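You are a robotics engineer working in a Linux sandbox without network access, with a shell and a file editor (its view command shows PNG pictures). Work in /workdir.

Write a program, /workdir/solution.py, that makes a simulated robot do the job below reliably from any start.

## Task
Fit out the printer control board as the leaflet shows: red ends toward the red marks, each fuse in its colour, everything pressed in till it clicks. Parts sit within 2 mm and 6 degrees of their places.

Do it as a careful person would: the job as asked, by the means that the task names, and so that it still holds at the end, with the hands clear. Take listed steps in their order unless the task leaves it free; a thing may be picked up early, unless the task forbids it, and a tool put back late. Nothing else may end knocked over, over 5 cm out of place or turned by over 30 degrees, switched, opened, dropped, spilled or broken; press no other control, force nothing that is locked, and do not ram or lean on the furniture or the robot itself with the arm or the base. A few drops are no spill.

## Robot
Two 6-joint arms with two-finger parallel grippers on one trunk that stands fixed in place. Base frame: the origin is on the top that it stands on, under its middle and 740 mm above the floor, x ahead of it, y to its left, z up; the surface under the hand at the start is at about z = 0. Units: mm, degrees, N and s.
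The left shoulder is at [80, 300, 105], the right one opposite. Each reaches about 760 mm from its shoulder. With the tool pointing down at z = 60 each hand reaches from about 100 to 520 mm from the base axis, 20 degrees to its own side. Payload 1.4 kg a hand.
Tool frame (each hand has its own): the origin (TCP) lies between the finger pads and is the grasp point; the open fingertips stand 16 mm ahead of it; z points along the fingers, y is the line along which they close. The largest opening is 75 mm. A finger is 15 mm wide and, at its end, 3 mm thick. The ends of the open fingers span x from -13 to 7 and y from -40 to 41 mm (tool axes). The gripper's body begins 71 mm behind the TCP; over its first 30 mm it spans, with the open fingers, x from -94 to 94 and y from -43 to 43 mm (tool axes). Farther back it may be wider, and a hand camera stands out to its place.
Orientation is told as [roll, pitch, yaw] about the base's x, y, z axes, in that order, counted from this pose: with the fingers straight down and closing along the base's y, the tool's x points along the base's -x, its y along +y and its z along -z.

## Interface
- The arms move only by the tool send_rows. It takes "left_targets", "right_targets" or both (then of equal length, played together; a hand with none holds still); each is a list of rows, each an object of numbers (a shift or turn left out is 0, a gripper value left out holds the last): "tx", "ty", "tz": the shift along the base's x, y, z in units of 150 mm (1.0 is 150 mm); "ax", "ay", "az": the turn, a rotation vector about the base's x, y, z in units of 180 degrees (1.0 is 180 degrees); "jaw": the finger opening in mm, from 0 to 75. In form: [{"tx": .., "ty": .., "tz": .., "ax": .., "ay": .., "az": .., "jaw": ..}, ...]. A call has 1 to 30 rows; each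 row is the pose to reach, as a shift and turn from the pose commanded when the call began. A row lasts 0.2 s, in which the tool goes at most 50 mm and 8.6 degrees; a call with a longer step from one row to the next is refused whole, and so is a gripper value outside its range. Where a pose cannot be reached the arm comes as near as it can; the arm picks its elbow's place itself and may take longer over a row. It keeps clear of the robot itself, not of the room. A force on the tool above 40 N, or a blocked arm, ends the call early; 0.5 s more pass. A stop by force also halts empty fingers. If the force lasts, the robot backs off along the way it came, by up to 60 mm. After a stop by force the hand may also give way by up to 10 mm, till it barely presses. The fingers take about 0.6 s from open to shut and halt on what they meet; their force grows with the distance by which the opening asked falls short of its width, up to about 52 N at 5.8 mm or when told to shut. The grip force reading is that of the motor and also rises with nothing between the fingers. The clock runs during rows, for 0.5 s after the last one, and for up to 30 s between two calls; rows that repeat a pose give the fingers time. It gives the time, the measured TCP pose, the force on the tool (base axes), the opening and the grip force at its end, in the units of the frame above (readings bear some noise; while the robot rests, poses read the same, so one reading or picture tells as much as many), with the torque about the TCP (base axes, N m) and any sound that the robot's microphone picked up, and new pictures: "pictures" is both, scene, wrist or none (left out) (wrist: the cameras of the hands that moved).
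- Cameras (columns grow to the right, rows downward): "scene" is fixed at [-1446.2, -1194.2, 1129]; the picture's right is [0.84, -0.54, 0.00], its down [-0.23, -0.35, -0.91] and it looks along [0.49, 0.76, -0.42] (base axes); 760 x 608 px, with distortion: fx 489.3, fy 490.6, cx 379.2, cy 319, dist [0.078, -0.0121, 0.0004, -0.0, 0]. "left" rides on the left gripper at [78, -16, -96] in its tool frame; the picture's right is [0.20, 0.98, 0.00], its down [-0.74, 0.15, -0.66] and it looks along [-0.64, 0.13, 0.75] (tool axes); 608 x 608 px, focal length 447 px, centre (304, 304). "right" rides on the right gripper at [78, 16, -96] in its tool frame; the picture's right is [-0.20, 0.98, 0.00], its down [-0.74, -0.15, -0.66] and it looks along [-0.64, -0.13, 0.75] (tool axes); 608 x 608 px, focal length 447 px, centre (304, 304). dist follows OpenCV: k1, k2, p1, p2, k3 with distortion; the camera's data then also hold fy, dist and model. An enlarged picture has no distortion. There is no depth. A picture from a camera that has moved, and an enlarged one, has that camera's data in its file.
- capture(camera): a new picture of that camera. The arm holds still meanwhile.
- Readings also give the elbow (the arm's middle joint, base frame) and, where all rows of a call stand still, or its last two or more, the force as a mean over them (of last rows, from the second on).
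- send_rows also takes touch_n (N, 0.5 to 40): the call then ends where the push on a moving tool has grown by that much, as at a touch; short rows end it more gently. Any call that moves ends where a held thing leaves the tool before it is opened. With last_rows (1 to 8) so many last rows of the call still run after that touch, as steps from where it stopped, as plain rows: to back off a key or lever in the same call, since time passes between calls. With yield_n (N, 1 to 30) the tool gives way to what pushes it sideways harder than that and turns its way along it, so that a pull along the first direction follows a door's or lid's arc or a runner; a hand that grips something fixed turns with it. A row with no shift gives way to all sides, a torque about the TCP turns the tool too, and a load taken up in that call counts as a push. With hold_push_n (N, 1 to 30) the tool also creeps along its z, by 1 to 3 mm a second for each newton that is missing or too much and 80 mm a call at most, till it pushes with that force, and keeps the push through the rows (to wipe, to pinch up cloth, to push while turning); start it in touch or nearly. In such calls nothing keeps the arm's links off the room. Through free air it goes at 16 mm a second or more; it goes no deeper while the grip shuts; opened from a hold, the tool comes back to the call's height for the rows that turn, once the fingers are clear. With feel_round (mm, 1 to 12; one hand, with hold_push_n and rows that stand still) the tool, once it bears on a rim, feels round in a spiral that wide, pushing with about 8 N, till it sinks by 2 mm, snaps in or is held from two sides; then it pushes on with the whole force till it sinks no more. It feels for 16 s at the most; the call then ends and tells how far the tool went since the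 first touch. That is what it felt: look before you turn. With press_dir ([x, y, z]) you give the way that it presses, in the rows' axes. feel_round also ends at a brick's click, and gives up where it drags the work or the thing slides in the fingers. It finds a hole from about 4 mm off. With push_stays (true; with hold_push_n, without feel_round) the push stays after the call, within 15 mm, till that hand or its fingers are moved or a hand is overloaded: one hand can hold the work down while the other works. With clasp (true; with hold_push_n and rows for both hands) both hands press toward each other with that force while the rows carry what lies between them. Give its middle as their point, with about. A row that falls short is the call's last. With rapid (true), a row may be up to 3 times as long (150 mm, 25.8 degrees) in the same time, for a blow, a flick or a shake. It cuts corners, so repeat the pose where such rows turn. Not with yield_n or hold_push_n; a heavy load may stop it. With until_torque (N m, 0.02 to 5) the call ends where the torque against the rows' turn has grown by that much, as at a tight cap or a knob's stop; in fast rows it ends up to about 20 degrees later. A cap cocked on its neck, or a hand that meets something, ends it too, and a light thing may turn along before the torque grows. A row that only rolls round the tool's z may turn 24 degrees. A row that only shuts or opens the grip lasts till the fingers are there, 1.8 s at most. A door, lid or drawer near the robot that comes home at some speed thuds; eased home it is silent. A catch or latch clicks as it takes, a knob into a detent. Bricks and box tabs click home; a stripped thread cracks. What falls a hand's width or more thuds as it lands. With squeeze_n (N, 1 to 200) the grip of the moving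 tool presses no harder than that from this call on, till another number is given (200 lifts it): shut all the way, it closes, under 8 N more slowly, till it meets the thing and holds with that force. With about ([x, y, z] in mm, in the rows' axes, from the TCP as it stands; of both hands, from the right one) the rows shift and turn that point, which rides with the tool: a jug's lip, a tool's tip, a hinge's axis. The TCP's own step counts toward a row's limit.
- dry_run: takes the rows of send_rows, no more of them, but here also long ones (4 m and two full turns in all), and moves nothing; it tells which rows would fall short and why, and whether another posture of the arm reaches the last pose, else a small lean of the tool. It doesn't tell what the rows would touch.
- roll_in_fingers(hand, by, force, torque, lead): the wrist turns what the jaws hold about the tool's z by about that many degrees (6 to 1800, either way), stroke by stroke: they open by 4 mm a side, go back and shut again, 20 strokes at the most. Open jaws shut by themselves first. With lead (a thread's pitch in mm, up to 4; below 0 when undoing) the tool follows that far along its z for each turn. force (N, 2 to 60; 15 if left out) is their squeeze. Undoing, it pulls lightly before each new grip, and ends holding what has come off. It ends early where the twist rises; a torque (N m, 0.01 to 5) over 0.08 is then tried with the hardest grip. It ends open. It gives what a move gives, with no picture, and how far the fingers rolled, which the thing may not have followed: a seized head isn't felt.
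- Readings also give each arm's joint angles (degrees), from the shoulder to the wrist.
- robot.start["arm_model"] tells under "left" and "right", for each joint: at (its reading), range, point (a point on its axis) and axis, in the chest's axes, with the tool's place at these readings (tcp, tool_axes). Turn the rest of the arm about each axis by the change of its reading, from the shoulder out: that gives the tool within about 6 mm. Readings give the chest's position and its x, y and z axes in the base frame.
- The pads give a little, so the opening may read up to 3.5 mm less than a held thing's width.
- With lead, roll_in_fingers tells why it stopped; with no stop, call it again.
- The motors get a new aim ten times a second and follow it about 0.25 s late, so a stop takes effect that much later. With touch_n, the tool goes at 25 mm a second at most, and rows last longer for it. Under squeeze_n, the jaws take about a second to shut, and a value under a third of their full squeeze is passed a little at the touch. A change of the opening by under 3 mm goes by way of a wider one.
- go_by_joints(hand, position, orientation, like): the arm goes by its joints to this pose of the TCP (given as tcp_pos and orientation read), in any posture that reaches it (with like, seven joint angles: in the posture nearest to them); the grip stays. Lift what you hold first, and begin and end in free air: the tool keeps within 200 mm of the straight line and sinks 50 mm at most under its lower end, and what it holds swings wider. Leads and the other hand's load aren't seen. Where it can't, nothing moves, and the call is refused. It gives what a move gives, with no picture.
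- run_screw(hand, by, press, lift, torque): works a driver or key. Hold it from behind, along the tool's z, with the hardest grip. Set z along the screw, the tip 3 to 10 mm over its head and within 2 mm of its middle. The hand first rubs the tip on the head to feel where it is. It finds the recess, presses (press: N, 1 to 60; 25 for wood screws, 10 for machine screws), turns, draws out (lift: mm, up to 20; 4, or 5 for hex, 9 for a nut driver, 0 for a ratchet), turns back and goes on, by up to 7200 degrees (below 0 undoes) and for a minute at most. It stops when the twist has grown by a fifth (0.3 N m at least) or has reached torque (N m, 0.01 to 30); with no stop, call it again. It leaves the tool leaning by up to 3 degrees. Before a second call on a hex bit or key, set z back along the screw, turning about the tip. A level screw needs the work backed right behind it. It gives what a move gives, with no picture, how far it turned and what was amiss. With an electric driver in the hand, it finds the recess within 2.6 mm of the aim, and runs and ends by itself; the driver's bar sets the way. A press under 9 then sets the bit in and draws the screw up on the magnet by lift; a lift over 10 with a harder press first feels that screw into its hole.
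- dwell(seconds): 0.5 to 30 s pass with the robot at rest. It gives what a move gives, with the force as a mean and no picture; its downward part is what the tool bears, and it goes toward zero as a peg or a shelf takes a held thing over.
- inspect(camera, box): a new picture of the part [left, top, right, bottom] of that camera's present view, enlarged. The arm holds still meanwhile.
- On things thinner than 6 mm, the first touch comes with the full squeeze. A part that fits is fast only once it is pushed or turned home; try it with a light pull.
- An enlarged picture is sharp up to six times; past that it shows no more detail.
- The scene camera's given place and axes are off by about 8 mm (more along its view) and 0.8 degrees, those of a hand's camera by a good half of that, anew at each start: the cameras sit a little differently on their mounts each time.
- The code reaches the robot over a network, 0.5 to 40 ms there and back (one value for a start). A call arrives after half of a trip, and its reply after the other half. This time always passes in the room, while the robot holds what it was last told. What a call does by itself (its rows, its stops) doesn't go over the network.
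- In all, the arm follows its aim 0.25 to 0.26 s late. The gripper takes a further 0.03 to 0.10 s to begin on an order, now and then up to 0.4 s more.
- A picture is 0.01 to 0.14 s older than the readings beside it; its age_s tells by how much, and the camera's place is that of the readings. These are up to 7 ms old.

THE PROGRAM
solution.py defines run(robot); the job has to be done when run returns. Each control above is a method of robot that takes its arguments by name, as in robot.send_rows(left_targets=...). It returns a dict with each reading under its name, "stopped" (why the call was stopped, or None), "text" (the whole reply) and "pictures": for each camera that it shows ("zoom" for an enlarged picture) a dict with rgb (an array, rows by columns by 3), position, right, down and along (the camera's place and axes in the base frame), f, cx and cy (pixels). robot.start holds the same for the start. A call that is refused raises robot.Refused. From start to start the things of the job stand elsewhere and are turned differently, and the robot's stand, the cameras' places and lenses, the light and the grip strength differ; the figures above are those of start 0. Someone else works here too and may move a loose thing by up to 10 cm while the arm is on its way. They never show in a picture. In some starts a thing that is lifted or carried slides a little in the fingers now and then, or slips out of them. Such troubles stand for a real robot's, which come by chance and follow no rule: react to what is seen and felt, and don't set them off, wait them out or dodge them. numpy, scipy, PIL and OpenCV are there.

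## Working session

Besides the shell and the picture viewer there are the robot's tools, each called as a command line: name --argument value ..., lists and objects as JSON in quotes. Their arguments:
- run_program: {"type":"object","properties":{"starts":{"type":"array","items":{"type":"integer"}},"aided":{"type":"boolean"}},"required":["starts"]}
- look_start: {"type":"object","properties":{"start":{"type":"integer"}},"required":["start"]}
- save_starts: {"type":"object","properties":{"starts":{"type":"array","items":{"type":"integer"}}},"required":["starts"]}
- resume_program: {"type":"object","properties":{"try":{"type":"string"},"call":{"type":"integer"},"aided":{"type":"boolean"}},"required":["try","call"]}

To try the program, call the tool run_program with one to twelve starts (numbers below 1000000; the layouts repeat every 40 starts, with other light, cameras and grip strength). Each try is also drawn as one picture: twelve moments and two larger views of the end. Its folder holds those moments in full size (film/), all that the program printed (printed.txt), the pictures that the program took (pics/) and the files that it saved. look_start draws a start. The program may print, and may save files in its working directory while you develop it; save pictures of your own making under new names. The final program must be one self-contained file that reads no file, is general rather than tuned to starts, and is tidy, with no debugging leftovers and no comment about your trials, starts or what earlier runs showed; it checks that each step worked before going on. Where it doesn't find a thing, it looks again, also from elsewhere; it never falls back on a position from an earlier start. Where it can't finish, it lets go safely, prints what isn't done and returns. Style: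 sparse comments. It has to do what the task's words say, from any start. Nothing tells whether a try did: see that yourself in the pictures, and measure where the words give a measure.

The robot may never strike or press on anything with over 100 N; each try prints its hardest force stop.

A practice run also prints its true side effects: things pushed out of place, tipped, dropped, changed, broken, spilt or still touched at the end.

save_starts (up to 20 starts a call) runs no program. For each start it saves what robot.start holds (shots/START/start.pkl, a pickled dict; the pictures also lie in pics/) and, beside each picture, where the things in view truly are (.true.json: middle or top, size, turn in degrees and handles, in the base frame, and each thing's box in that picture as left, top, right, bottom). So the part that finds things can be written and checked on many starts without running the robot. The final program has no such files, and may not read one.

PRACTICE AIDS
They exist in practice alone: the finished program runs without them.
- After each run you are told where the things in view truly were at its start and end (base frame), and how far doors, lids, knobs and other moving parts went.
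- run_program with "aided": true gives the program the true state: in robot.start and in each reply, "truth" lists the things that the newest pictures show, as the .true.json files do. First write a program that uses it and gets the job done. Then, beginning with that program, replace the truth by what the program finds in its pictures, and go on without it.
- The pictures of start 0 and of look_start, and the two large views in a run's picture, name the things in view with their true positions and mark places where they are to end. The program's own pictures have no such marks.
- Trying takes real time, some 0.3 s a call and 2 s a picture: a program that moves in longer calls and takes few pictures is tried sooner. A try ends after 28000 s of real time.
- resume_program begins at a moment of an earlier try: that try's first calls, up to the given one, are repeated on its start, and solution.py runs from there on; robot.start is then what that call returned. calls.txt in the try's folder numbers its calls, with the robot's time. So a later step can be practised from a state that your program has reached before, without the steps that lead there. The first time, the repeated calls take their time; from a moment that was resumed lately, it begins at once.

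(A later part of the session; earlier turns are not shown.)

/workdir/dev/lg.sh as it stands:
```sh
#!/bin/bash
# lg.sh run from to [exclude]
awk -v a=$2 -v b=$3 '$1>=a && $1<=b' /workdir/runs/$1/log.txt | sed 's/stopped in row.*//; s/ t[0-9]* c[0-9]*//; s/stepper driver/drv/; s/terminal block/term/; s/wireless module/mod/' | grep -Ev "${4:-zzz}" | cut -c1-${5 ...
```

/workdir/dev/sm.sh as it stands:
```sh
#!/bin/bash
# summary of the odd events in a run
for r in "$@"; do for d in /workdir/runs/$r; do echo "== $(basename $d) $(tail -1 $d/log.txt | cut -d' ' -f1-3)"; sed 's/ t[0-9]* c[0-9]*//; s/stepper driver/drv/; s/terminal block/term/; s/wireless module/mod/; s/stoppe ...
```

run_program --starts '[126,132,121,125,127,128,130,131,136,137,138,139]'

```text
start 126: the program ran to its end; ended at 809 s after 575 calls; force stops 0; side effects: none; picture: runs/041_start126/film.png
truly, at the start (base frame, mm): control board middle [239.0, 141.0, 25.0], turned -174.0 degrees; stepper driver middle [554.0, 564.0, 11.0], turned 36.0 degrees; blue fuse middle [359.0, -266.0, 8.0], turned -150.0 degrees; terminal block middle [261.0, -11.0, 18.0], turned 0.0 degrees; terminal block middle [111.0, -123.0, 12.0], turned -121.0 degrees; wireless module middle [378.0, -346.0, 7.0], turned -140.0 degrees; fan bridge middle [447.0, 144.0, 22.0], turned 87.0 degrees; driver tray middle [348.0, 455.0, 7.0], turned -90.0 degrees; fuse tray middle [348.0, -135.0, 7.0], turned -90.0 degrees; control board leaflet middle [629.0, 179.0, 133.0], turned -92.0 degrees; label feeder middle [319.0, -560.0, 38.0], turned -90.0 degrees; shipping label middle [286.0, -560.0, 75.0], turned -90.0 degrees; cable clip packet middle [148.0, -525.0, 13.0], turned -86.0 degrees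; printed house middle [148.0, -620.0, 20.0], turned -96.0 degrees; printed pulley middle [48.0, -530.0, 13.0], turned -90.0 degrees
truly, at the end (base frame, mm): control board middle [240.0, 140.0, 25.0], turned -174.0 degrees; stepper driver middle [209.0, 115.0, 53.0], turned -174.0 degrees; stepper driver middle [176.0, 112.0, 53.0], turned -175.0 degrees; red fuse middle [314.0, 175.0, 51.0], turned -174.0 degrees; blue fuse middle [282.0, 173.0, 51.0], turned -175.0 degrees; terminal block middle [244.0, 171.0, 52.0], turned 6.0 degrees; terminal block middle [206.0, 167.0, 52.0], turned 6.0 degrees; wireless module middle [163.0, 159.0, 48.0], turned -174.0 degrees; fan bridge middle [242.0, 119.0, 62.0], turned 6.0 degrees; shipping label middle [286.0, -560.0, 75.0], turned -90.0 degrees; cable clip packet middle [148.0, -525.0, 13.0], turned -86.0 degrees; label feeder middle [319.0, -560.0, 38.0], turned -90.0 degrees; driver tray middle [348.0, 455.0, 7.0], turned -90.0 degrees; printed pulley middle [48.0, -530.0, 13.0], turned -90.0 degrees; printed house middle [148.0, -620.0, 20.0], turned -96.0 degrees; printed cube middle [48.0, -620.0, 18.0], turned -82.0 degrees
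truly, parts that move: white carton left top flap turns from 90 (shut) to 0 (open) degrees: 0 at the start, 0 to 0 on the way, 0 at the end; white carton left wall turns from 90 (shut) to 0 (open) degrees: 2 at the start, 2 to 2 on the way, 2 at the end; white carton left bottom flap turns from 90 (shut) to 0 (open) degrees: 0 at the start, 0 to 0 on the way, 0 at the end; white carton front top flap turns from 90 (shut) to 0 (open) degrees: 0 at the start, 0 to 0 on the way, 0 at the end
All parts are fitted.

start 132: the program ran to its end; ended at 928 s after 656 calls; force stops 0; side effects: none; picture: runs/041_start132/film.png
truly, at the start (base frame, mm): control board middle [241.0, -19.0, 25.0], turned -24.0 degrees; stepper driver middle [364.0, 197.0, 17.0], turned -117.0 degrees; stepper driver middle [502.0, 344.0, 11.0], turned 49.0 degrees; stepper driver middle [326.0, 347.0, 17.0], turned -64.0 degrees; red fuse middle [348.0, -236.0, 8.0], turned -21.0 degrees; blue fuse middle [426.0, -280.0, 2.0], turned 59.0 degrees; terminal block middle [106.0, -478.0, 12.0], turned 95.0 degrees; wireless module middle [339.0, -280.0, 13.0], turned 42.0 degrees; fan bridge middle [380.0, -383.0, 25.0], turned -25.0 degrees; fuse tray middle [298.0, -285.0, 7.0], turned -90.0 degrees; driver tray middle [278.0, 306.0, 7.0], turned -94.0 degrees; control board leaflet middle [527.0, -27.0, 133.0], turned -91.0 degrees; label feeder middle [269.0, -710.0, 38.0], turned -90.0 degrees; shipping label middle [236.0, -710.0, 75.0], turned -90.0 degrees; cloth tray middle [338.0, 725.0, 13.0], turned -90.0 degrees
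truly, at the end (base frame, mm): control board middle [241.0, -19.0, 25.0], turned -24.0 degrees; stepper driver middle [250.0, 1.0, 53.0], turned -24.0 degrees; stepper driver middle [310.0, -26.0, 53.0], turned -24.0 degrees; stepper driver middle [190.0, 28.0, 53.0], turned -25.0 degrees; stepper driver middle [220.0, 15.0, 53.0], turned -24.0 degrees; stepper driver middle [280.0, -13.0, 53.0], turned -24.0 degrees; blue fuse middle [188.0, -25.0, 50.0], turned -24.0 degrees; terminal block middle [222.0, -43.0, 52.0], turned 156.0 degrees; terminal block middle [257.0, -59.0, 52.0], turned 156.0 degrees; wireless module middle [298.0, -73.0, 48.0], turned -24.0 degrees; fan bridge middle [250.0, 1.0, 62.0], turned 156.0 degrees; driver tray middle [278.0, 306.0, 7.0], turned -94.0 degrees; fuse tray middle [298.0, -285.0, 7.0], turned -90.0 degrees; shipping label middle [236.0, -710.0, 75.0], turned -90.0 degrees; label feeder middle [269.0, -710.0, 38.0], turned -90.0 degrees; cable clip packet middle [98.0, -675.0, 13.0], turned -86.0 degrees
truly, parts that move: white carton left wall turns from 90 (shut) to 0 (open) degrees: 2 at the start, 2 to 2 on the way, 2 at the end; white carton left top flap turns from 90 (shut) to 0 (open) degrees: 0 at the start, 0 to 0 on the way, 0 at the end; white carton left bottom flap turns from 90 (shut) to 0 (open) degrees: 0 at the start, 0 to 0 on the way, 0 at the end
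All parts are fitted.

start 121: the program ran to its end; ended at 767 s after 545 calls; force stops 0; side effects: none; picture: runs/041_start121/film.png
truly, at the start (base frame, mm): control board middle [380.0, 180.0, 25.0], turned -16.0 degrees; stepper driver middle [487.0, 425.0, 11.0], turned -137.0 degrees; terminal block middle [346.0, -329.0, 12.0], turned 175.0 degrees; terminal block middle [333.0, 30.0, 12.0], turned -127.0 degrees; wireless module middle [426.0, -11.0, 13.0], turned -176.0 degrees; fan bridge middle [418.0, -247.0, 25.0], turned -91.0 degrees; fuse tray middle [350.0, -140.0, 7.0], turned -90.0 degrees; driver tray middle [348.0, 455.0, 7.0], turned -90.0 degrees; control board leaflet middle [618.0, 160.0, 133.0], turned -90.0 degrees; label feeder middle [319.0, -560.0, 38.0], turned -90.0 degrees; shipping label middle [286.0, -560.0, 75.0], turned -90.0 degrees; cable clip packet middle [148.0, -525.0, 13.0], turned -86.0 degrees; printed house middle [148.0, -620.0, 20.0], turned -96.0 degrees; printed pulley middle [48.0, -530.0, 13.0], turned -90.0 degrees
truly, at the end (base frame, mm): control board middle [380.0, 180.0, 25.0], turned -16.0 degrees; stepper driver middle [355.0, 211.0, 53.0], turned -16.0 degrees; stepper driver middle [418.0, 192.0, 53.0], turned -16.0 degrees; stepper driver middle [386.0, 202.0, 53.0], turned -16.0 degrees; stepper driver middle [450.0, 183.0, 53.0], turned -16.0 degrees; blue fuse middle [328.0, 167.0, 51.0], turned -16.0 degrees; terminal block middle [402.0, 143.0, 52.0], turned 164.0 degrees; terminal block middle [364.0, 154.0, 52.0], turned -16.0 degrees; wireless module middle [444.0, 135.0, 48.0], turned -16.0 degrees; fan bridge middle [386.0, 202.0, 62.0], turned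 164.0 degrees; shipping label middle [286.0, -560.0, 75.0], turned -90.0 degrees; cable clip packet middle [148.0, -525.0, 13.0], turned -86.0 degrees; label feeder middle [319.0, -560.0, 38.0], turned -90.0 degrees; driver tray middle [348.0, 455.0, 7.0], turned -90.0 degrees; printed pulley middle [48.0, -530.0, 13.0], turned -90.0 degrees; printed house middle [148.0, -620.0, 20.0], turned -96.0 degrees
truly, parts that move: white carton left top flap turns from 90 (shut) to 0 (open) degrees: 0 at the start, 0 to 0 on the way, 0 at the end; white carton left wall turns from 90 (shut) to 0 (open) degrees: 2 at the start, 2 to 2 on the way, 2 at the end; white carton front top flap turns from 90 (shut) to 0 (open) degrees: 0 at the start, 0 to 0 on the way, 0 at the end
All parts are fitted.

start 125: the program ran to its end; ended at 684 s after 499 calls; force stops 0; side effects: none; picture: runs/041_start125/film.png
truly, at the start (base frame, mm): control board middle [259.0, 42.0, 25.0], turned -31.0 degrees; stepper driver middle [354.0, 338.0, 17.0], turned -117.0 degrees; terminal block middle [327.0, -105.0, 18.0], turned 48.0 degrees; wireless module middle [435.0, -164.0, 13.0], turned 148.0 degrees; fan bridge middle [378.0, -361.0, 25.0], turned 80.0 degrees; driver tray middle [348.0, 355.0, 7.0], turned -90.0 degrees; fuse tray middle [348.0, -235.0, 7.0], turned -90.0 degrees; control board leaflet middle [630.0, 162.0, 133.0], turned -90.0 degrees; label feeder middle [319.0, -660.0, 38.0], turned -90.0 degrees; shipping label middle [286.0, -660.0, 75.0], turned -90.0 degrees; cable clip packet middle [148.0, -625.0, 13.0], turned -86.0 degrees
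truly, at the end (base frame, mm): control board middle [259.0, 41.0, 25.0], turned -30.0 degrees; stepper driver middle [242.0, 77.0, 53.0], turned -30.0 degrees; stepper driver middle [270.0, 60.0, 53.0], turned -30.0 degrees; stepper driver middle [213.0, 93.0, 53.0], turned -30.0 degrees; stepper driver middle [299.0, 44.0, 53.0], turned -30.0 degrees; stepper driver middle [327.0, 27.0, 53.0], turned -30.0 degrees; blue fuse middle [206.0, 41.0, 51.0], turned -31.0 degrees; terminal block middle [271.0, 0.0, 52.0], turned -30.0 degrees; terminal block middle [237.0, 19.0, 52.0], turned -30.0 degrees; wireless module middle [310.0, -18.0, 48.0], turned -30.0 degrees; fan bridge middle [270.0, 60.0, 62.0], turned 150.0 degrees; driver tray middle [348.0, 355.0, 7.0], turned -90.0 degrees; shipping label middle [286.0, -660.0, 75.0], turned -90.0 degrees; cable clip packet middle [148.0, -625.0, 13.0], turned -86.0 degrees; fuse tray middle [348.0, -235.0, 7.0], turned -90.0 degrees; label feeder middle [319.0, -660.0, 38.0], turned -90.0 degrees
All parts are fitted.

start 127: the program ran to its end; ended at 722 s after 540 calls; force stops 0; side effects: none; picture: runs/041_start127/film.png
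truly, at the start (base frame, mm): control board middle [254.0, -161.0, 25.0], turned -156.0 degrees; stepper driver middle [430.0, 210.0, 17.0], turned 113.0 degrees; red fuse middle [470.0, -118.0, 2.0], turned -100.0 degrees; blue fuse middle [344.0, -305.0, 2.0], turned -93.0 degrees; terminal block middle [437.0, -164.0, 12.0], turned 19.0 degrees; terminal block middle [476.0, -255.0, 12.0], turned 57.0 degrees; wireless module middle [323.0, -562.0, 13.0], turned 47.0 degrees; fan bridge middle [235.0, -438.0, 25.0], turned -178.0 degrees; driver tray middle [348.0, 155.0, 7.0], turned -90.0 degrees; fuse tray middle [337.0, -460.0, 7.0], turned -89.0 degrees; control board leaflet middle [607.0, -216.0, 133.0], turned -88.0 degrees; cloth tray middle [388.0, 575.0, 13.0], turned -90.0 degrees; green wiping cloth middle [106.0, 582.0, 23.0], its own corners [[67.0, 687.0, 2.0], [71.0, 599.0, 1.0], [171.0, 503.0, 1.0], [78.0, 628.0, 24.0]], 18% lying open
truly, at the end (base frame, mm): control board middle [254.0, -161.0, 25.0], turned -156.0 degrees; stepper driver middle [202.0, -207.0, 53.0], turned -156.0 degrees; stepper driver middle [263.0, -181.0, 53.0], turned -156.0 degrees; stepper driver middle [323.0, -154.0, 53.0], turned -156.0 degrees; stepper driver middle [232.0, -194.0, 53.0], turned -156.0 degrees; stepper driver middle [293.0, -167.0, 53.0], turned -156.0 degrees; red fuse middle [315.0, -105.0, 51.0], turned -156.0 degrees; blue fuse middle [285.0, -117.0, 51.0], turned -156.0 degrees; terminal block middle [249.0, -130.0, 52.0], turned 24.0 degrees; terminal block middle [213.0, -145.0, 52.0], turned -156.0 degrees; wireless module middle [176.0, -166.0, 48.0], turned -156.0 degrees; fan bridge middle [263.0, -181.0, 62.0], turned -157.0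 degrees; fuse tray middle [337.0, -460.0, 7.0], turned -89.0 degrees; green wiping cloth middle [106.0, 582.0, 23.0], its own corners [[67.0, 687.0, 2.0], [71.0, 599.0, 1.0], [171.0, 503.0, 1.0], [78.0, 628.0, 24.0]], 18% lying open; cloth tray middle [388.0, 575.0, 13.0], turned -90.0 degrees; driver tray middle [348.0, 155.0, 7.0], turned -90.0 degrees
truly, parts that move: white carton left wall turns from 90 (shut) to 0 (open) degrees: 2 at the start, 2 to 2 on the way, 2 at the end; white carton left top flap turns from 90 (shut) to 0 (open) degrees: 0 at the start, 0 to 0 on the way, 0 at the end; white carton left bottom flap turns from 90 (shut) to 0 (open) degrees: 0 at the start, 0 to 0 on the way, 0 at the end; white carton front top flap turns from 90 (shut) to 0 (open) degrees: 0 at the start, 0 to 0 on the way, 0 at the end
All parts are fitted.

start 128: the program ran to its end; ended at 598 s after 418 calls; force stops 0; side effects: cb fuse0 is still touched; picture: runs/041_start128/film.png
truly, at the start (base frame, mm): control board middle [311.0, -57.0, 25.0], turned -89.0 degrees; stepper driver middle [434.0, 351.0, 17.0], turned -164.0 degrees; terminal block middle [208.0, -88.0, 12.0], turned 113.0 degrees; terminal block middle [487.0, -45.0, 12.0], turned 151.0 degrees; wireless module middle [533.0, -339.0, 7.0], turned 62.0 degrees; fan bridge middle [344.0, -373.0, 28.0], turned -106.0 degrees; driver tray middle [341.0, 262.0, 7.0], turned -92.0 degrees; fuse tray middle [296.0, -359.0, 7.0], turned -106.0 degrees; control board leaflet middle [623.0, -76.0, 133.0], turned -91.0 degrees; cloth tray middle [388.0, 675.0, 13.0], turned -90.0 degrees
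truly, at the end (base frame, mm): control board middle [311.0, -57.0, 25.0], turned -89.0 degrees; stepper driver middle [333.0, -24.0, 53.0], turned -89.0 degrees; stepper driver middle [333.0, -57.0, 53.0], turned -89.0 degrees; stepper driver middle [334.0, -90.0, 53.0], turned -89.0 degrees; stepper driver middle [333.0, 9.0, 53.0], turned -89.0 degrees; red fuse middle [220.0, 405.0, 211.0], turned 29.0 degrees; blue fuse middle [284.0, -11.0, 51.0], turned 91.0 degrees; terminal block middle [208.0, -88.0, 12.0], turned 113.0 degrees; terminal block middle [487.0, -45.0, 12.0], turned 151.0 degrees; wireless module middle [533.0, -339.0, 7.0], turned 62.0 degrees; fan bridge middle [344.0, -373.0, 28.0], turned -106.0 degrees; driver tray middle [341.0, 262.0, 7.0], turned -92.0 degrees; green wiping cloth middle [106.0, 682.0, 23.0], its own corners [[67.0, 787.0, 2.0], [71.0, 699.0, 1.0], [171.0, 603.0, 1.0], [78.0, 728.0, 24.0]], 18% lying open; fuse tray middle [296.0, -359.0, 7.0], turned -106.0 degrees; cloth tray middle [388.0, 675.0, 13.0], turned -90.0 degrees
there is no clear way for the arm
there is no clear way for the arm
there is no clear way for the arm
there is no clear way for the arm
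there is no clear way for the arm
there is no clear way for the arm
there is no clear way for the arm
there is no clear way for the arm
there is no clear way for the arm
there is no clear way for the arm
there is no clear way for the arm
there is no clear way for the arm
there is no clear way for the arm
there is no clear way for the arm
there is no clear way for the arm
there is no clear way for the arm
there is no clear way for the arm
there is no clear way for the arm
there is no clear way for the arm
there is no clear way for the arm
Not fitted: red fuse, terminal block, terminal block, wireless module, fan bridge

start 130: the program ran to its end; ended at 690 s after 500 calls; force stops 0; side effects: none; picture: runs/041_start130/film.png
truly, at the start (base frame, mm): control board middle [332.0, 147.0, 25.0], turned -100.0 degrees; red fuse middle [441.0, 231.0, 2.0], turned 35.0 degrees; terminal block middle [330.0, -83.0, 18.0], turned 72.0 degrees; fan bridge middle [432.0, -165.0, 28.0], turned -98.0 degrees; driver tray middle [338.0, 439.0, 7.0], turned -83.0 degrees; fuse tray middle [358.0, -138.0, 7.0], turned -93.0 degrees; control board leaflet middle [620.0, 161.0, 133.0], turned -90.0 degrees; label feeder middle [319.0, -560.0, 38.0], turned -90.0 degrees; shipping label middle [286.0, -560.0, 75.0], turned -90.0 degrees; cable clip packet middle [148.0, -525.0, 13.0], turned -86.0 degrees; printed house middle [148.0, -620.0, 20.0], turned -96.0 degrees; printed pulley middle [48.0, -530.0, 13.0], turned -90.0 degrees
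truly, at the end (base frame, mm): control board middle [332.0, 147.0, 25.0], turned -101.0 degrees; stepper driver middle [342.0, 79.0, 53.0], turned -101.0 degrees; stepper driver middle [348.0, 111.0, 53.0], turned -100.0 degrees; stepper driver middle [354.0, 143.0, 53.0], turned -101.0 degrees; terminal block middle [297.0, 122.0, 52.0], turned 80.0 degrees; terminal block middle [304.0, 161.0, 52.0], turned 80.0 degrees; wireless module middle [293.0, 79.0, 48.0], turned -101.0 degrees; fan bridge middle [354.0, 143.0, 62.0], turned -100.0 degrees; shipping label middle [286.0, -560.0, 75.0], turned -90.0 degrees; cable clip packet middle [148.0, -525.0, 13.0], turned -86.0 degrees; driver tray middle [338.0, 439.0, 7.0], turned -83.0 degrees; label feeder middle [319.0, -560.0, 38.0], turned -90.0 degrees; printed pulley middle [48.0, -530.0, 13.0], turned -90.0 degrees; printed house middle [148.0, -620.0, 20.0], turned -96.0 degrees; printed cube middle [48.0, -620.0, 18.0], turned -82.0 degrees; fuse tray middle [358.0, -138.0, 7.0], turned -93.0 degrees
truly, parts that move: white carton left top flap turns from 90 (shut) to 0 (open) degrees: 0 at the start, 0 to 0 on the way, 0 at the end; white carton left wall turns from 90 (shut) to 0 (open) degrees: 2 at the start, 2 to 2 on the way, 2 at the end; white carton front top flap turns from 90 (shut) to 0 (open) degrees: 0 at the start, 0 to 0 on the way, 0 at the end; white carton left bottom flap turns from 90 (shut) to 0 (open) degrees: 0 at the start, 0 to 0 on the way, 0 at the end; white carton front bottom flap turns from 90 (shut) to 0 (open) degrees: 0 at the start, 0 to 0 on the way, 0 at the end
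All parts are fitted.

start 131: the program ran to its end; ended at 806 s after 602 calls; force stops 0; side effects: none; picture: runs/041_start131/film.png
truly, at the start (base frame, mm): control board middle [214.0, 51.0, 25.0], turned -92.0 degrees; stepper driver middle [556.0, 411.0, 11.0], turned 61.0 degrees; stepper driver middle [543.0, 350.0, 11.0], turned -133.0 degrees; terminal block middle [488.0, -70.0, 12.0], turned 51.0 degrees; terminal block middle [330.0, -133.0, 18.0], turned -105.0 degrees; fan bridge middle [447.0, -298.0, 25.0], turned -23.0 degrees; fuse tray middle [348.0, -235.0, 7.0], turned -90.0 degrees; driver tray middle [329.0, 340.0, 7.0], turned -86.0 degrees; control board leaflet middle [626.0, 98.0, 133.0], turned -88.0 degrees; label feeder middle [319.0, -660.0, 38.0], turned -90.0 degrees; shipping label middle [286.0, -660.0, 75.0], turned -90.0 degrees; cable clip packet middle [148.0, -625.0, 13.0], turned -86.0 degrees
truly, at the end (base frame, mm): control board middle [214.0, 51.0, 25.0], turned -92.0 degrees; stepper driver middle [235.0, 17.0, 53.0], turned -92.0 degrees; stepper driver middle [236.0, 50.0, 53.0], turned -93.0 degrees; stepper driver middle [233.0, -16.0, 53.0], turned -92.0 degrees; terminal block middle [183.0, 21.0, 52.0], turned 88.0 degrees; terminal block middle [184.0, 60.0, 52.0], turned -93.0 degrees; wireless module middle [185.0, -22.0, 49.0], turned -92.0 degrees; fan bridge middle [236.0, 50.0, 62.0], turned 88.0 degrees; driver tray middle [329.0, 340.0, 7.0], turned -86.0 degrees; shipping label middle [286.0, -660.0, 75.0], turned -90.0 degrees; fuse tray middle [348.0, -235.0, 7.0], turned -90.0 degrees; cable clip packet middle [148.0, -625.0, 13.0], turned -86.0 degrees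; label feeder middle [319.0, -660.0, 38.0], turned -90.0 degrees; printed pulley middle [48.0, -630.0, 13.0], turned -90.0 degrees; printed house middle [148.0, -720.0, 20.0], turned -96.0 degrees; printed cube middle [48.0, -720.0, 18.0], turned -82.0 degrees
All parts are fitted.

start 136: the program ran to its end; ended at 655 s after 487 calls; force stops 0; side effects: none; picture: runs/041_start136/film.png
truly, at the start (base frame, mm): control board middle [356.0, 168.0, 25.0], turned -88.0 degrees; stepper driver middle [480.0, 283.0, 11.0], turned -43.0 degrees; terminal block middle [531.0, -175.0, 12.0], turned -43.0 degrees; fan bridge middle [363.0, -273.0, 25.0], turned 82.0 degrees; fuse tray middle [342.0, -119.0, 7.0], turned -89.0 degrees; driver tray middle [336.0, 485.0, 7.0], turned -90.0 degrees; control board leaflet middle [632.0, 199.0, 133.0], turned -90.0 degrees; label feeder middle [319.0, -560.0, 38.0], turned -90.0 degrees; shipping label middle [286.0, -560.0, 75.0], turned -90.0 degrees; cable clip packet middle [148.0, -525.0, 13.0], turned -86.0 degrees; printed house middle [148.0, -620.0, 20.0], turned -96.0 degrees; printed pulley middle [48.0, -530.0, 13.0], turned -90.0 degrees
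truly, at the end (base frame, mm): control board middle [356.0, 168.0, 25.0], turned -88.0 degrees; stepper driver middle [380.0, 135.0, 53.0], turned -88.0 degrees; stepper driver middle [378.0, 168.0, 53.0], turned -88.0 degrees; stepper driver middle [381.0, 102.0, 53.0], turned -88.0 degrees; blue fuse middle [328.0, 213.0, 51.0], turned -88.0 degrees; terminal block middle [328.0, 136.0, 52.0], turned 92.0 degrees; terminal block middle [326.0, 174.0, 52.0], turned 92.0 degrees; wireless module middle [333.0, 93.0, 48.0], turned -88.0 degrees; fan bridge middle [378.0, 168.0, 62.0], turned 92.0 degrees; shipping label middle [286.0, -560.0, 75.0], turned -90.0 degrees; cable clip packet middle [148.0, -525.0, 13.0], turned -86.0 degrees; label feeder middle [319.0, -560.0, 38.0], turned -90.0 degrees; driver tray middle [336.0, 485.0, 7.0], turned -90.0 degrees; printed pulley middle [48.0, -530.0, 13.0], turned -90.0 degrees; printed house middle [148.0, -620.0, 20.0], turned -96.0 degrees; printed cube middle [48.0, -620.0, 18.0], turned -82.0 degrees
truly, parts that move: white carton left top flap turns from 90 (shut) to 0 (open) degrees: 0 at the start, 0 to 0 on the way, 0 at the end; white carton left wall turns from 90 (shut) to 0 (open) degrees: 2 at the start, 2 to 2 on the way, 2 at the end; white carton front top flap turns from 90 (shut) to 0 (open) degrees: 0 at the start, 0 to 0 on the way, 0 at the end; white carton left bottom flap turns from 90 (shut) to 0 (open) degrees: 0 at the start, 0 to 0 on the way, 0 at the end
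All parts are fitted.

start 137: the program ran to its end; ended at 936 s after 602 calls; force stops 0; side effects: none; picture: runs/041_start137/film.png
truly, at the start (base frame, mm): control board middle [380.0, -133.0, 25.0], turned 42.0 degrees; stepper driver middle [374.0, 197.0, 17.0], turned 134.0 degrees; blue fuse middle [379.0, -390.0, 8.0], turned 28.0 degrees; terminal block middle [498.0, -353.0, 12.0], turned 75.0 degrees; terminal block middle [113.0, -597.0, 12.0], turned 71.0 degrees; wireless module middle [312.0, -576.0, 12.0], turned 76.0 degrees; fan bridge middle [459.0, -562.0, 22.0], turned -120.0 degrees; fuse tray middle [348.0, -435.0, 7.0], turned -90.0 degrees; driver tray middle [348.0, 155.0, 7.0], turned -90.0 degrees; control board leaflet middle [625.0, -132.0, 133.0], turned -92.0 degrees; cloth tray middle [388.0, 575.0, 13.0], turned -90.0 degrees; green wiping cloth middle [106.0, 582.0, 23.0], its own corners [[67.0, 687.0, 2.0], [71.0, 599.0, 1.0], [171.0, 503.0, 1.0], [78.0, 628.0, 24.0]], 18% lying open
truly, at the end (base frame, mm): control board middle [380.0, -133.0, 25.0], turned 42.0 degrees; stepper driver middle [340.0, -138.0, 53.0], turned 42.0 degrees; stepper driver middle [316.0, -160.0, 53.0], turned 41.0 degrees; stepper driver middle [414.0, -72.0, 53.0], turned 42.0 degrees; red fuse middle [340.0, -205.0, 51.0], turned -138.0 degrees; blue fuse middle [363.0, -183.0, 51.0], turned 41.0 degrees; terminal block middle [394.0, -160.0, 52.0], turned -138.0 degrees; terminal block middle [423.0, -135.0, 52.0], turned -138.0 degrees; wireless module middle [452.0, -103.0, 48.0], turned 42.0 degrees; fan bridge middle [365.0, -116.0, 62.0], turned -138.0 degrees; fuse tray middle [348.0, -435.0,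 7.0], turned -90.0 degrees; green wiping cloth middle [106.0, 582.0, 23.0], its own corners [[67.0, 687.0, 2.0], [71.0, 599.0, 1.0], [171.0, 503.0, 1.0], [78.0, 628.0, 24.0]], 18% lying open; cloth tray middle [388.0, 575.0, 13.0], turned -90.0 degrees; driver tray middle [348.0, 155.0, 7.0], turned -90.0 degrees
truly, parts that move: white carton left wall turns from 90 (shut) to 0 (open) degrees: 2 at the start, 2 to 2 on the way, 2 at the end; white carton left top flap turns from 90 (shut) to 0 (open) degrees: 0 at the start, 0 to 0 on the way, 0 at the end; white carton left bottom flap turns from 90 (shut) to 0 (open) degrees: 0 at the start, 0 to 0 on the way, 0 at the end
All parts are fitted.

start 138: the program ran to its end; ended at 883 s after 604 calls; force stops 0; side effects: none; picture: runs/041_start138/film.png
truly, at the start (base frame, mm): control board middle [321.0, 29.0, 25.0], turned -92.0 degrees; stepper driver middle [435.0, 500.0, 11.0], turned 90.0 degrees; stepper driver middle [435.0, 295.0, 17.0], turned -121.0 degrees; terminal block middle [373.0, -195.0, 18.0], turned -124.0 degrees; terminal block middle [267.0, -472.0, 12.0], turned 167.0 degrees; fan bridge middle [482.0, -315.0, 25.0], turned 150.0 degrees; driver tray middle [348.0, 305.0, 7.0], turned -90.0 degrees; fuse tray middle [348.0, -285.0, 7.0], turned -90.0 degrees; control board leaflet middle [619.0, 0.0, 133.0], turned -90.0 degrees; label feeder middle [319.0, -710.0, 38.0], turned -90.0 degrees; shipping label middle [286.0, -710.0, 75.0], turned -90.0 degrees; cloth tray middle [388.0, 725.0, 13.0], turned -90.0 degrees
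truly, at the end (base frame, mm): control board middle [321.0, 29.0, 25.0], turned -92.0 degrees; stepper driver middle [341.0, -37.0, 53.0], turned -92.0 degrees; stepper driver middle [342.0, -4.0, 53.0], turned -92.0 degrees; terminal block middle [292.0, 38.0, 52.0], turned -92.0 degrees; terminal block middle [290.0, -1.0, 52.0], turned -92.0 degrees; wireless module middle [293.0, -44.0, 48.0], turned -92.0 degrees; fan bridge middle [343.0, 29.0, 62.0], turned -92.0 degrees; fuse tray middle [348.0, -285.0, 7.0], turned -90.0 degrees; driver tray middle [348.0, 305.0, 7.0], turned -90.0 degrees; shipping label middle [286.0, -710.0, 75.0], turned -90.0 degrees; cable clip packet middle [148.0, -675.0, 13.0], turned -86.0 degrees; label feeder middle [319.0, -710.0, 38.0], turned -90.0 degrees; printed pulley middle [48.0, -680.0, 13.0], turned -90.0 degrees; green wiping cloth middle [106.0, 732.0, 23.0], its own corners [[67.0, 837.0, 2.0], [71.0, 749.0, 1.0], [171.0, 653.0, 1.0], [78.0, 778.0, 24.0]], 18% lying open; cloth tray middle [388.0, 725.0, 13.0], turned -90.0 degrees; printed house middle [148.0, -770.0, 20.0], turned -96.0 degrees
truly, parts that move: white carton left wall turns from 90 (shut) to 0 (open) degrees: 2 at the start, 2 to 2 on the way, 2 at the end; white carton left top flap turns from 90 (shut) to 0 (open) degrees: 0 at the start, 0 to 0 on the way, 0 at the end; white carton left bottom flap turns from 90 (shut) to 0 (open) degrees: 0 at the start, 0 to 0 on the way, 0 at the end; white carton front bottom flap turns from 90 (shut) to 0 (open) degrees: 0 at the start, 0 to 0 on the way, 0 at the end; white carton front top flap turns from 90 (shut) to 0 (open) degrees: 0 at the start, 0 to 0 on the way, 0 at the end
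All parts are fitted.

start 139: the program ran to its end; ended at 642 s after 460 calls; force stops 0; side effects: none; picture: runs/041_start139/film.png
truly, at the start (base frame, mm): control board middle [245.0, 33.0, 25.0], turned 98.0 degrees; stepper driver middle [429.0, 342.0, 17.0], turned 82.0 degrees; stepper driver middle [315.0, 405.0, 17.0], turned -145.0 degrees; fan bridge middle [412.0, -346.0, 25.0], turned 129.0 degrees; driver tray middle [348.0, 305.0, 7.0], turned -90.0 degrees; fuse tray middle [329.0, -320.0, 7.0], turned -92.0 degrees; control board leaflet middle [614.0, 67.0, 133.0], turned -88.0 degrees; label feeder middle [319.0, -710.0, 38.0], turned -90.0 degrees; shipping label middle [286.0, -710.0, 75.0], turned -90.0 degrees; cloth tray middle [388.0, 725.0, 13.0], turned -90.0 degrees
truly, at the end (base frame, mm): control board middle [243.0, 32.0, 25.0], turned 97.0 degrees; stepper driver middle [225.0, -4.0, 53.0], turned 97.0 degrees; stepper driver middle [221.0, 29.0, 53.0], turned 96.0 degrees; stepper driver middle [218.0, 62.0, 53.0], turned 97.0 degrees; stepper driver middle [214.0, 95.0, 53.0], turned 97.0 degrees; stepper driver middle [229.0, -36.0, 53.0], turned 97.0 degrees; red fuse middle [280.0, -43.0, 51.0], turned -82.0 degrees; blue fuse middle [276.0, -11.0, 51.0], turned -84.0 degrees; terminal block middle [274.0, 27.0, 52.0], turned 97.0 degrees; terminal block middle [270.0, 66.0, 52.0], turned -83.0 degrees; wireless module middle [261.0, 108.0, 48.0], turned 97.0 degrees; fan bridge middle [221.0, 29.0, 62.0], turned -83.0 degrees; fuse tray middle [329.0, -320.0, 7.0], turned -92.0 degrees; driver tray middle [348.0, 305.0, 7.0], turned -90.0 degrees; shipping label middle [286.0, -710.0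, 75.0], turned -90.0 degrees; cable clip packet middle [148.0, -675.0, 13.0], turned -86.0 degrees
All parts are fitted.
```

```bash
cd /workdir; N=14 dev/sm.sh '041_*'
```

```text
== 041_start121 544 t764 c100
== 041_start125 498 t680 c91
336 way (0 18 7 1) (0 6.13 0) 70
337 way (0 12 1) (0 4.81) 70
== 041_start126 574 t806 c111
284 DRAG blue fuse [ 357.7 -273.3 8.4] right [ 0. 0. -1.] 0.00 [ 4.2 23.6 0. ]
293 dragged [ 2.1 20.5 3.3] 0.00 [-4.3 -1.5 3.3]
508 SETBACK the mod is no longer as it was 
== 041_start127 539 t719 c101
378 way (0 13 1) (0 9.64) 53
379 way (0 8 14 1) (0 0 0) 42
== 041_start128 418 t598 c117
363 way (0 12 1) (0 11.83) 47
364 way (0 22 1) (0 5.30) 47
365 ! (row 19: the arm can't take that pose from this posture; short by 7.0 mm and 3.0 degrees) 
365 SETBACK the arm was stopped on its way 
367 way (0 1) (87.03) 45
367 SETBACK there is no clear way for the arm 
368 way (0 1) (87.03) 45
368 SETBACK there is no clear way for the arm 
369 way (0 1) (87.03) 45
369 SETBACK there is no clear way for the arm 
370 way (0 1) (87.03) 45
370 SETBACK there is no clear way for the arm 
371 way (0 1) (87.03) 45
371 SETBACK there is no clear way for the arm 
== 041_start130 499 t686 c107
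347 way (0 14 7 1) (0 3.68 3.27) 70
348 way (0 16 1) (0 0) 50
== 041_start131 601 t801 c109
230 SETBACK the drv is no longer as it was 
331 ! (row 4: the arm would meet the robot's body; short by 4.0 mm and 0.0 degrees) r: 
482 ! () r:the held thing left the tool; the commanded pose is now the measured one
482 SETBACK the mod has slipped out (None r:the held thing left the tool; the commanded pose is now the measured one)
511 ! (heard: thud) r:the held thing left the tool; the commanded pose is now the measured one
511 SETBACK the arm was stopped on its way (None r:the held thing left the tool; the commanded pose is now the measured 
== 041_start132 655 t922 c125
241 DRAG blue fuse [ 421.5 -281.5 2.3] right [ 0. 0. -1.] 0.00 [ 8.7 -49.2 0. ]
252 dragged [ 6.9 -50.6 0. ] 0.00 [-5.4 2.6 3.1]
267 SETBACK the blue fuse is no longer as it was 
285 SETBACK the blue fuse is no longer as it was 
299 DRAG blue fuse [ 428.8 -330. 2.4] right [ 0. 0. -1.] 0.00 [ 4.2 -23.6 0. ]
299 way (0 18 1) (0 0) 31
309 dragged [ 1.4 -24. 1.1] 0.00 [-5.3 2.4 3. ]
324 SETBACK the blue fuse is no longer as it was 
339 SETBACK the blue fuse is no longer as it was 
350 DRAG blue fuse [ 432.6 -351.9 2.4] right [ 0. 0. -1.] 0.00 [24. 0. 0.]
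361 dragged [23.8 -0.1 1.4] 0.00 [-6. 0. 3.]
373 SETBACK the blue fuse is no longer as it was 
386 SETBACK the blue fuse is no longer as it was 
396 DRAG blue fuse [ 453.2 -356.1 2.9] right [ 0. 0. -1.] 0.00 [24. 0. 0.]
== 041_start136 486 t650 c85
272 way (0 17 1) (0 5.61) 51
273 way (0 11 1) (0 0) 37
== 041_start137 601 t933 c145
308 SETBACK the drv is no longer as it was 
402 way (0 22 1) (0 7.40) 51
403 way (0 10 1) (0 9.89) 75
== 041_start138 603 t878 c115
219 ! (row 1: joint 4 at its end (1 is at the shoulder); short by 6.0 mm and 2.0 degrees) 
221 SETBACK the fingers didn't get round the part (None r: 
332 way (0 13 1) (0 12.44) 70
333 way (0 19 1) (0 12.42) 70
334 ! (row 25: the arm would meet the other arm; short by 3.0 mm and 2.0 degrees) 
334 SETBACK the arm was stopped on its way 
339 way (0 23 1) (0 12.64) 51
341 way (0 15 1) (0 12.40) 78
386 way (0 15 1) (0 27.52) 71
== 041_start139 459 t636 c104
```

```bash
cd /workdir; tail -75 runs/041_start128/log.txt | cut -c1-190 | head -50; cat dev/replay.py
```

```text
375 t555 c103 way (0 1) (87.03) 45
376 t556 c103 way (0 1) (87.03) 45
377 t557 c104 way (0 1) (87.03) 45
378 t557 c104 hold red fuse 17.60 [ 0. 0.1 0.2 -0. 0.8 -0.1] 0.84
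378 t557 c105 STEP pass left 11.86 20
378 t557 c105 way (0 1) (87.03) 45
378 t557 c105 SETBACK there is no clear way for the arm (None None)
379 t560 c105 way (0 1) (87.03) 45
379 t560 c105 SETBACK there is no clear way for the arm (None None)
380 t560 c105 way (0 1) (87.03) 45
380 t560 c105 SETBACK there is no clear way for the arm (None None)
381 t561 c105 way (0 1) (87.03) 45
381 t561 c105 SETBACK there is no clear way for the arm (None None)
382 t562 c105 way (0 1) (87.03) 45
382 t562 c105 SETBACK there is no clear way for the arm (None None)
383 t563 c106 way (0 1) (87.03) 45
383 t563 c106 SETBACK there is no clear way for the arm (None None)
384 t564 c106 way (0 1) (87.03) 45
384 t564 c106 SETBACK there is no clear way for the arm (None None)
385 t565 c106 way (0 1) (87.03) 45
385 t565 c106 SETBACK there is no clear way for the arm (None None)
386 t565 c106 way (0 1) (87.03) 45
386 t565 c106 SETBACK there is no clear way for the arm (None None)
387 t566 c106 way (0 1) (87.03) 45
388 t567 c107 way (0 1) (87.03) 45
389 t568 c107 way (0 1) (87.03) 45
390 t570 c108 way (0 1) (87.03) 45
391 t570 c108 hold red fuse 17.60 [-0. 0. 0. -0. 0. 0.] 0.85
391 t570 c109 STEP pass left 15.71 24
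391 t570 c109 way (0 1) (87.03) 45
391 t570 c109 SETBACK there is no clear way for the arm (None None)
392 t572 c109 way (0 1) (87.03) 45
392 t572 c109 SETBACK there is no clear way for the arm (None None)
393 t573 c110 way (0 1) (87.03) 45
393 t573 c110 SETBACK there is no clear way for the arm (None None)
394 t574 c110 way (0 1) (87.03) 45
394 t574 c110 SETBACK there is no clear way for the arm (None None)
395 t575 c110 way (0 1) (87.03) 45
395 t575 c110 SETBACK there is no clear way for the arm (None None)
396 t576 c110 way (0 1) (87.03) 45
396 t576 c110 SETBACK there is no clear way for the arm (None None)
397 t576 c110 way (0 1) (87.03) 45
397 t576 c110 SETBACK there is no clear way for the arm (None None)
398 t577 c110 way (0 1) (87.03) 45
398 t577 c110 SETBACK there is no clear way for the arm (None None)
399 t578 c111 way (0 1) (87.03) 45
400 t579 c111 way (0 1) (87.03) 45
401 t580 c112 way (0 1) (87.03) 45
402 t582 c112 way (0 1) (87.03) 45
403 t582 c112 hold red fuse 17.60 [-0. 0. 0. 0. 0. 0.] 0.85
from lib import *
class Diverged(BaseException): pass
class Replay:
    replay=True
    def __init__(s,d,stop=10**9):
        s.d=d; s.R=[]; s.stop=stop
        with open(d+'/replies.pkl','rb') as f:
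            try:
                while True: s.R.append(pickle.load(f))
            except EOFError: pass
        F=sorted(glob.glob(d+'/pics/*.png'),key=lambda f:int(f.split('/')[-1].split('_')[0]))[3:]
        s.files=dict(zip([i for i,(n,k,r) in enumerate(s.R) if i and r['pictures']],F))
        s.i=0; s.start=s.get(0)
    def get(s,i):
        r=copy.deepcopy(s.R[i][2])
        for c,p in r['pictures'].items():
            p['rgb']=cv2.imread(s.files[i] if i else f'{s.d}/pics/000_{c}.png')[...,::-1].copy()
        return r
    def __getattr__(s,name):
        def call(**k):
            s.i+=1
            if s.i>=len(s.R) or s.i>s.stop or s.R[s.i][0]!=name: raise Diverged(s.i)
            return s.get(s.i)
        return call
class Moment:
    '''job(i): the job as it was just before call i+1; pic(i): the picture of call i'''
    def __init__(s,name):
        s.d=glob.glob('/workdir/runs/'+name)[0]; s.R=Replay(s.d); s.S={}
        with open(s.d+'/states.pkl','rb') as f:
            try:
                while True: i,st=pickle.load(f); s.S[i]=st
            except (EOFError,pickle.UnpicklingError): pass
        s.j=Job(s.R)
    def job(s,i):
        restore(s.j,s.S[i])
        for a in s.j.arms:
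            k=i
            while a.name+'_tcp_pos' not in s.R.R[k][2]: k-=1
            a.read(s.R.R[k][2])
        return s.j
    def pic(s,i):
        j=s.job(i-1); n,k,r=s.R.R[i]; return Picture(list(s.R.get(i)['pictures'].values())[0],j.arms[k['camera']=='right'])
def overlay(pic,shape,T):
    im=pic.rgb[...,::-1].copy(); e=shape.edges(pic.back@T,pic); im[pic.hidden>0]//=2
    if len(e[0]):
        for p in pic.pixel(apply(T,e[0])): cv2.circle(im,tuple((p*16).astype(int).tolist()),16,(0,255,255),-1,cv2.LINE_AA,4)
    return im
if __name__=='__main__':
    d=glob.glob('/workdir/runs/'+sys.argv[1]+'*')[0]; o='/tmp/rp'+sys.argv[1]; os.makedirs(o,exist_ok=True); os.chdir(o)
    try: run(Replay(d,int(sys.argv[2]) if sys.argv[2:] else 10**9))
    except Diverged as e: print('diverged',e)
```

```bash
cd /workdir; dev/lg.sh 041_start128 345 368 | cut -c1-200; echo; dev/lg.sh 041_start138 325 345 | cut -c1-200; cat src/d_kin.py
```

```text
345 ! (heard: snap) 
345 felt click [-2.1 1.1 1.3] [4.4 3.6 6.2]
346 home [-1.6 0.6 0.3] [ 2.4 0. 10.9]
348 let go 10.00 [ 0. 0.6 -0.4]
351 board [-1.4 -0.5 0.9 0.1 0. 0.2] 0.93
351 confirm [-0.1 -0. 0. 0.2 -0.2 -0.1] 0.50
351 PICK red fuse [163.1 -50.9 2.3] left 164 19.10 0.19 [ 0.1 -0.1 -1. ]
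354 follow red fuse [-1.3 -4.9 -3.5 -0.9 -0.4 -0.5] 0.93 0.84 0.93
356 follow red fuse [-0.2 1.6 -0.1 0. -0.4 -0.1] 0.84 0.54 0.84
359 follow red fuse [0.1 1.2 0.3 0.1 0.1 0.1] 0.92 0.71 0.92
359 down [ 0.3 1. -1.5] 
360 grasp red fuse 17.60 19.10 [-0.3 0.8 -1.1 0.2 0.2 -0.1]
363 hold red fuse 17.60 [ 0.1 0. 1.1 0.1 -0.9 -0.2] 0.91
363 STEP pass left 7.00 27
363 way (0 12 1) (0 11.83) 47
364 way (0 22 1) (0 5.30) 47
365 ! (row 19: the arm can't take that pose from this posture; short by 7.0 mm and 3.0 degrees) 
365 SETBACK the arm was stopped on its way (None None)
367 way (0 1) (87.03) 45
367 SETBACK there is no clear way for the arm (None None)
368 way (0 1) (87.03) 45
368 SETBACK there is no clear way for the arm (None None)

325 follow blue fuse [ 0.2 -1. 0.6 -0.1 0.2 0. ] 0.93 0.75 0.93
328 follow blue fuse [ 0.2 -0.4 0. -0.2 0.3 -0. ] 0.92 0.76 0.92
328 down [ 0. 1.3 -1. ] 
329 grasp blue fuse 17.70 19.10 [-0.1 0.9 -0.9 0.2 0.4 0.2]
332 hold blue fuse 17.70 [-0.1 -0. 0.1 0.5 -0.1 -0.6] 0.82
332 STEP pass right 7.02 0
332 way (0 13 1) (0 12.44) 70
333 way (0 19 1) (0 12.42) 70
334 ! (row 25: the arm would meet the other arm; short by 3.0 mm and 2.0 degrees) 
334 SETBACK the arm was stopped on its way (None None)
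338 board [-1.3 0.3 0.1 -0.7 0.3 0.1] 0.81
339 hold blue fuse 17.70 [-0.1 -0. 0.2 -0. -0.4 0.1] 0.82
339 STEP pass right 13.19 2
339 way (0 23 1) (0 12.64) 51
341 way (0 15 1) (0 12.40) 78
343 hold blue fuse 17.70 [ 0. 0.1 0.1 -0.2 0.6 -0.3] 0.88
344 follow blue fuse [-3.4 -0.5 -0.4 -0.1 -0.7 0.4] 0.72 0.59 0.65


# ---------------------------------------------------------------- arm and gripper

LOW = np.array([-148.0, -88, 2, -88, 2, -118])
HIGH = np.array([173.0, 118, 175, 88, 178, 118])
PLAY = np.array([0.06, 0.15, 0.06, 0.2, 0.27, 0.3])  # how far each joint trails its command
AHEAD = np.array([[0.0, 0, 1], [0, 1, 0], [-1, 0, 0]])
UPPER, FORE, WRIST, HAND = 264.0, np.array([245.05, 0, 60.05]), 74.0, np.array([166.3, 0, -44.0])
# Cross-sections of a finger in tool axes: z, least and greatest x, inner and outer face.
FINGER = np.array([[16, -5, 4.4, 0, 1.2], [14.5, -7.6, 6.1, 0, 2.5], [-10.4, -29.4, 5.2, 0.55, 7.6],
                   [-25, -38.9, 5.6, 1.8, 13.3], [-45, -43.5, 4.9, 3, 22.3], [-54, -63, 5, 3.5, 25],
                   [-62, -95, 5, 3.5, 26]])


def spin(axis, degrees):
    a = np.radians(degrees)
    R = np.zeros(np.shape(a) + (3, 3))
    i, j = (axis + 1) % 3, (axis + 2) % 3
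    R[..., axis, axis] = 1
    R[..., i, i] = R[..., j, j] = np.cos(a)
    R[..., j, i], R[..., i, j] = np.sin(a), -np.sin(a)
    return R


def links(side, q):
    """Tool poses and the places of shoulder, elbow and both wrist joints, for rows of joint angles."""
    q = np.moveaxis(np.asarray(q, float), -1, 0)
    base = spin(2, -side * q[0])
    shoulder = np.array([60.0, 300.0 * side, 105.1]) + base @ (20 * X)
    elbow = shoulder + base @ spin(1, q[1]) @ (UPPER * Z)
    wrist = elbow + base @ spin(1, q[1] + q[2] - 90) @ FORE
    R = base @ spin(1, q[1] + q[2] + q[3] - 90)
    knuckle = wrist + R @ (WRIST * X)
    R = R @ spin(2, side * (q[4] - 90)) @ spin(0, -side * q[5])
    return pose(R @ AHEAD, knuckle + R @ HAND), np.stack([shoulder, elbow, wrist, knuckle], -2)


def joints(side, T):
    """Joint angles for tool poses, and how many degrees they stay inside their ranges."""
    R = T[..., :3, :3] @ AHEAD.T
    w = T[..., :3, 3] - R @ HAND - [60.0, 300.0 * side, 105.1]
    turn = np.degrees(np.arctan2(w[..., 1], w[..., 0]))
    M = spin(2, -turn) @ R
    pitch = np.arctan2(-M[..., 2, 0], M[..., 0, 0])
    r = np.hypot(w[..., 0], w[..., 1]) - 20 - WRIST * np.cos(pitch)
    z = w[..., 2] + WRIST * np.sin(pitch)
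    fore = np.linalg.norm(FORE)
    stretch = (r * r + z * z - UPPER ** 2 - fore ** 2) / (2 * UPPER * fore)
    bend = np.arccos(np.clip(stretch, -1, 1))
    q2 = np.degrees(np.arctan2(r, z) - np.arctan2(fore * np.sin(bend), UPPER + fore * np.cos(bend)))
    q3 = np.degrees(bend + np.arctan2(FORE[2], FORE[0]))
    q = np.stack([-side * turn, q2, q3, np.degrees(pitch) + 90 - q2 - q3,
                  90 + side * np.degrees(np.arcsin(np.clip(M[..., 1, 0], -1, 1))),
                  -side * np.degrees(np.arctan2(-M[..., 1, 2], M[..., 1, 1]))], -1)
    return q, np.minimum(np.minimum(q - LOW, HIGH - q).min(-1), np.degrees(bend) - 15)


def finger_outlines(pic, tool, opening, sections=FINGER):
    """Convex outlines in the picture that together cover both fingers of a tool posed in the camera."""
    outlines = []
    for s in SIDES:
        corners = [[[x, s * (opening / 2 + y), z] for x in (x0, x1) for y in (inner, outer)]
                   for z, x0, x1, inner, outer in sections]
        uv = pic.project(apply(tool, corners)).astype(np.float32)
        outlines += [cv2.convexHull(uv[k:k + 2].reshape(-1, 2))[:, 0] for k in range(len(uv) - 1)]
    return outlines


def find_mount(pics, mount, opening):
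    """The camera's true pose in the tool frame, from the outline of the dark, open fingers."""
    light = cv2.GaussianBlur(np.max([p.rgb.max(2) for p in pics], 0).astype(np.float32), (0, 0), 0.7)
    level = cv2.threshold(light.astype(np.uint8), 0, 1, cv2.THRESH_OTSU)[0]
    dark = cv2.morphologyEx((light < 0.85 * level).astype(np.uint8), cv2.MORPH_OPEN, np.ones((3, 3)))
    edge = np.vstack([c[:, 0] for c in cv2.findContours(dark, cv2.RETR_LIST, cv2.CHAIN_APPROX_NONE)[0]])
    edge = edge[(edge[:, 1] > 150) & (edge[:, 1] < 380) & (edge[:, 0] > 8) & (edge[:, 0] < 600)][::2]
    slope = np.dstack([cv2.Sobel(light, cv2.CV_32F, 1, 0), cv2.Sobel(light, cv2.CV_32F, 0, 1)])
    across, ts = unit(slope[edge[:, 1], edge[:, 0]]), np.arange(-3, 3.1, 0.25)
    w = np.linalg.norm(sample(slope, edge[:, None] + ts[:, None] * across[:, None]), axis=2) ** 4 + 1e-9
    edge = edge + across * (w @ ts / w.sum(1))[:, None]

    def misfit(shift, points=edge):
        outside = []
        for outline in finger_outlines(pics[0], inv(shifted(mount, shift)), opening, FINGER[:5]):
            normal = unit(np.roll(outline, -1, 0) - outline)[:, ::-1] * [1, -1]
            outside.append((points @ normal.T - (outline * normal).sum(1)).max(1))
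        return np.min(outside, 0)

    shift = min(np.array(list(itertools.product(range(-15, 16, 5), range(-8, 9, 4), range(-18, 19, 6))), float),
                key=lambda t: np.minimum(np.abs(misfit(t, edge[::5])), 8).sum())
    for scale in (5, 2, 0.7):
        shift = least_squares(misfit, shift, loss="cauchy", f_scale=scale,
                              jac=lambda t: np.array([misfit(t + 0.02 * e) - misfit(t) for e in np.eye(3)]).T / 0.02).x
    return shifted(mount, shift), int((np.abs(misfit(shift)) < 1.5).sum())
```

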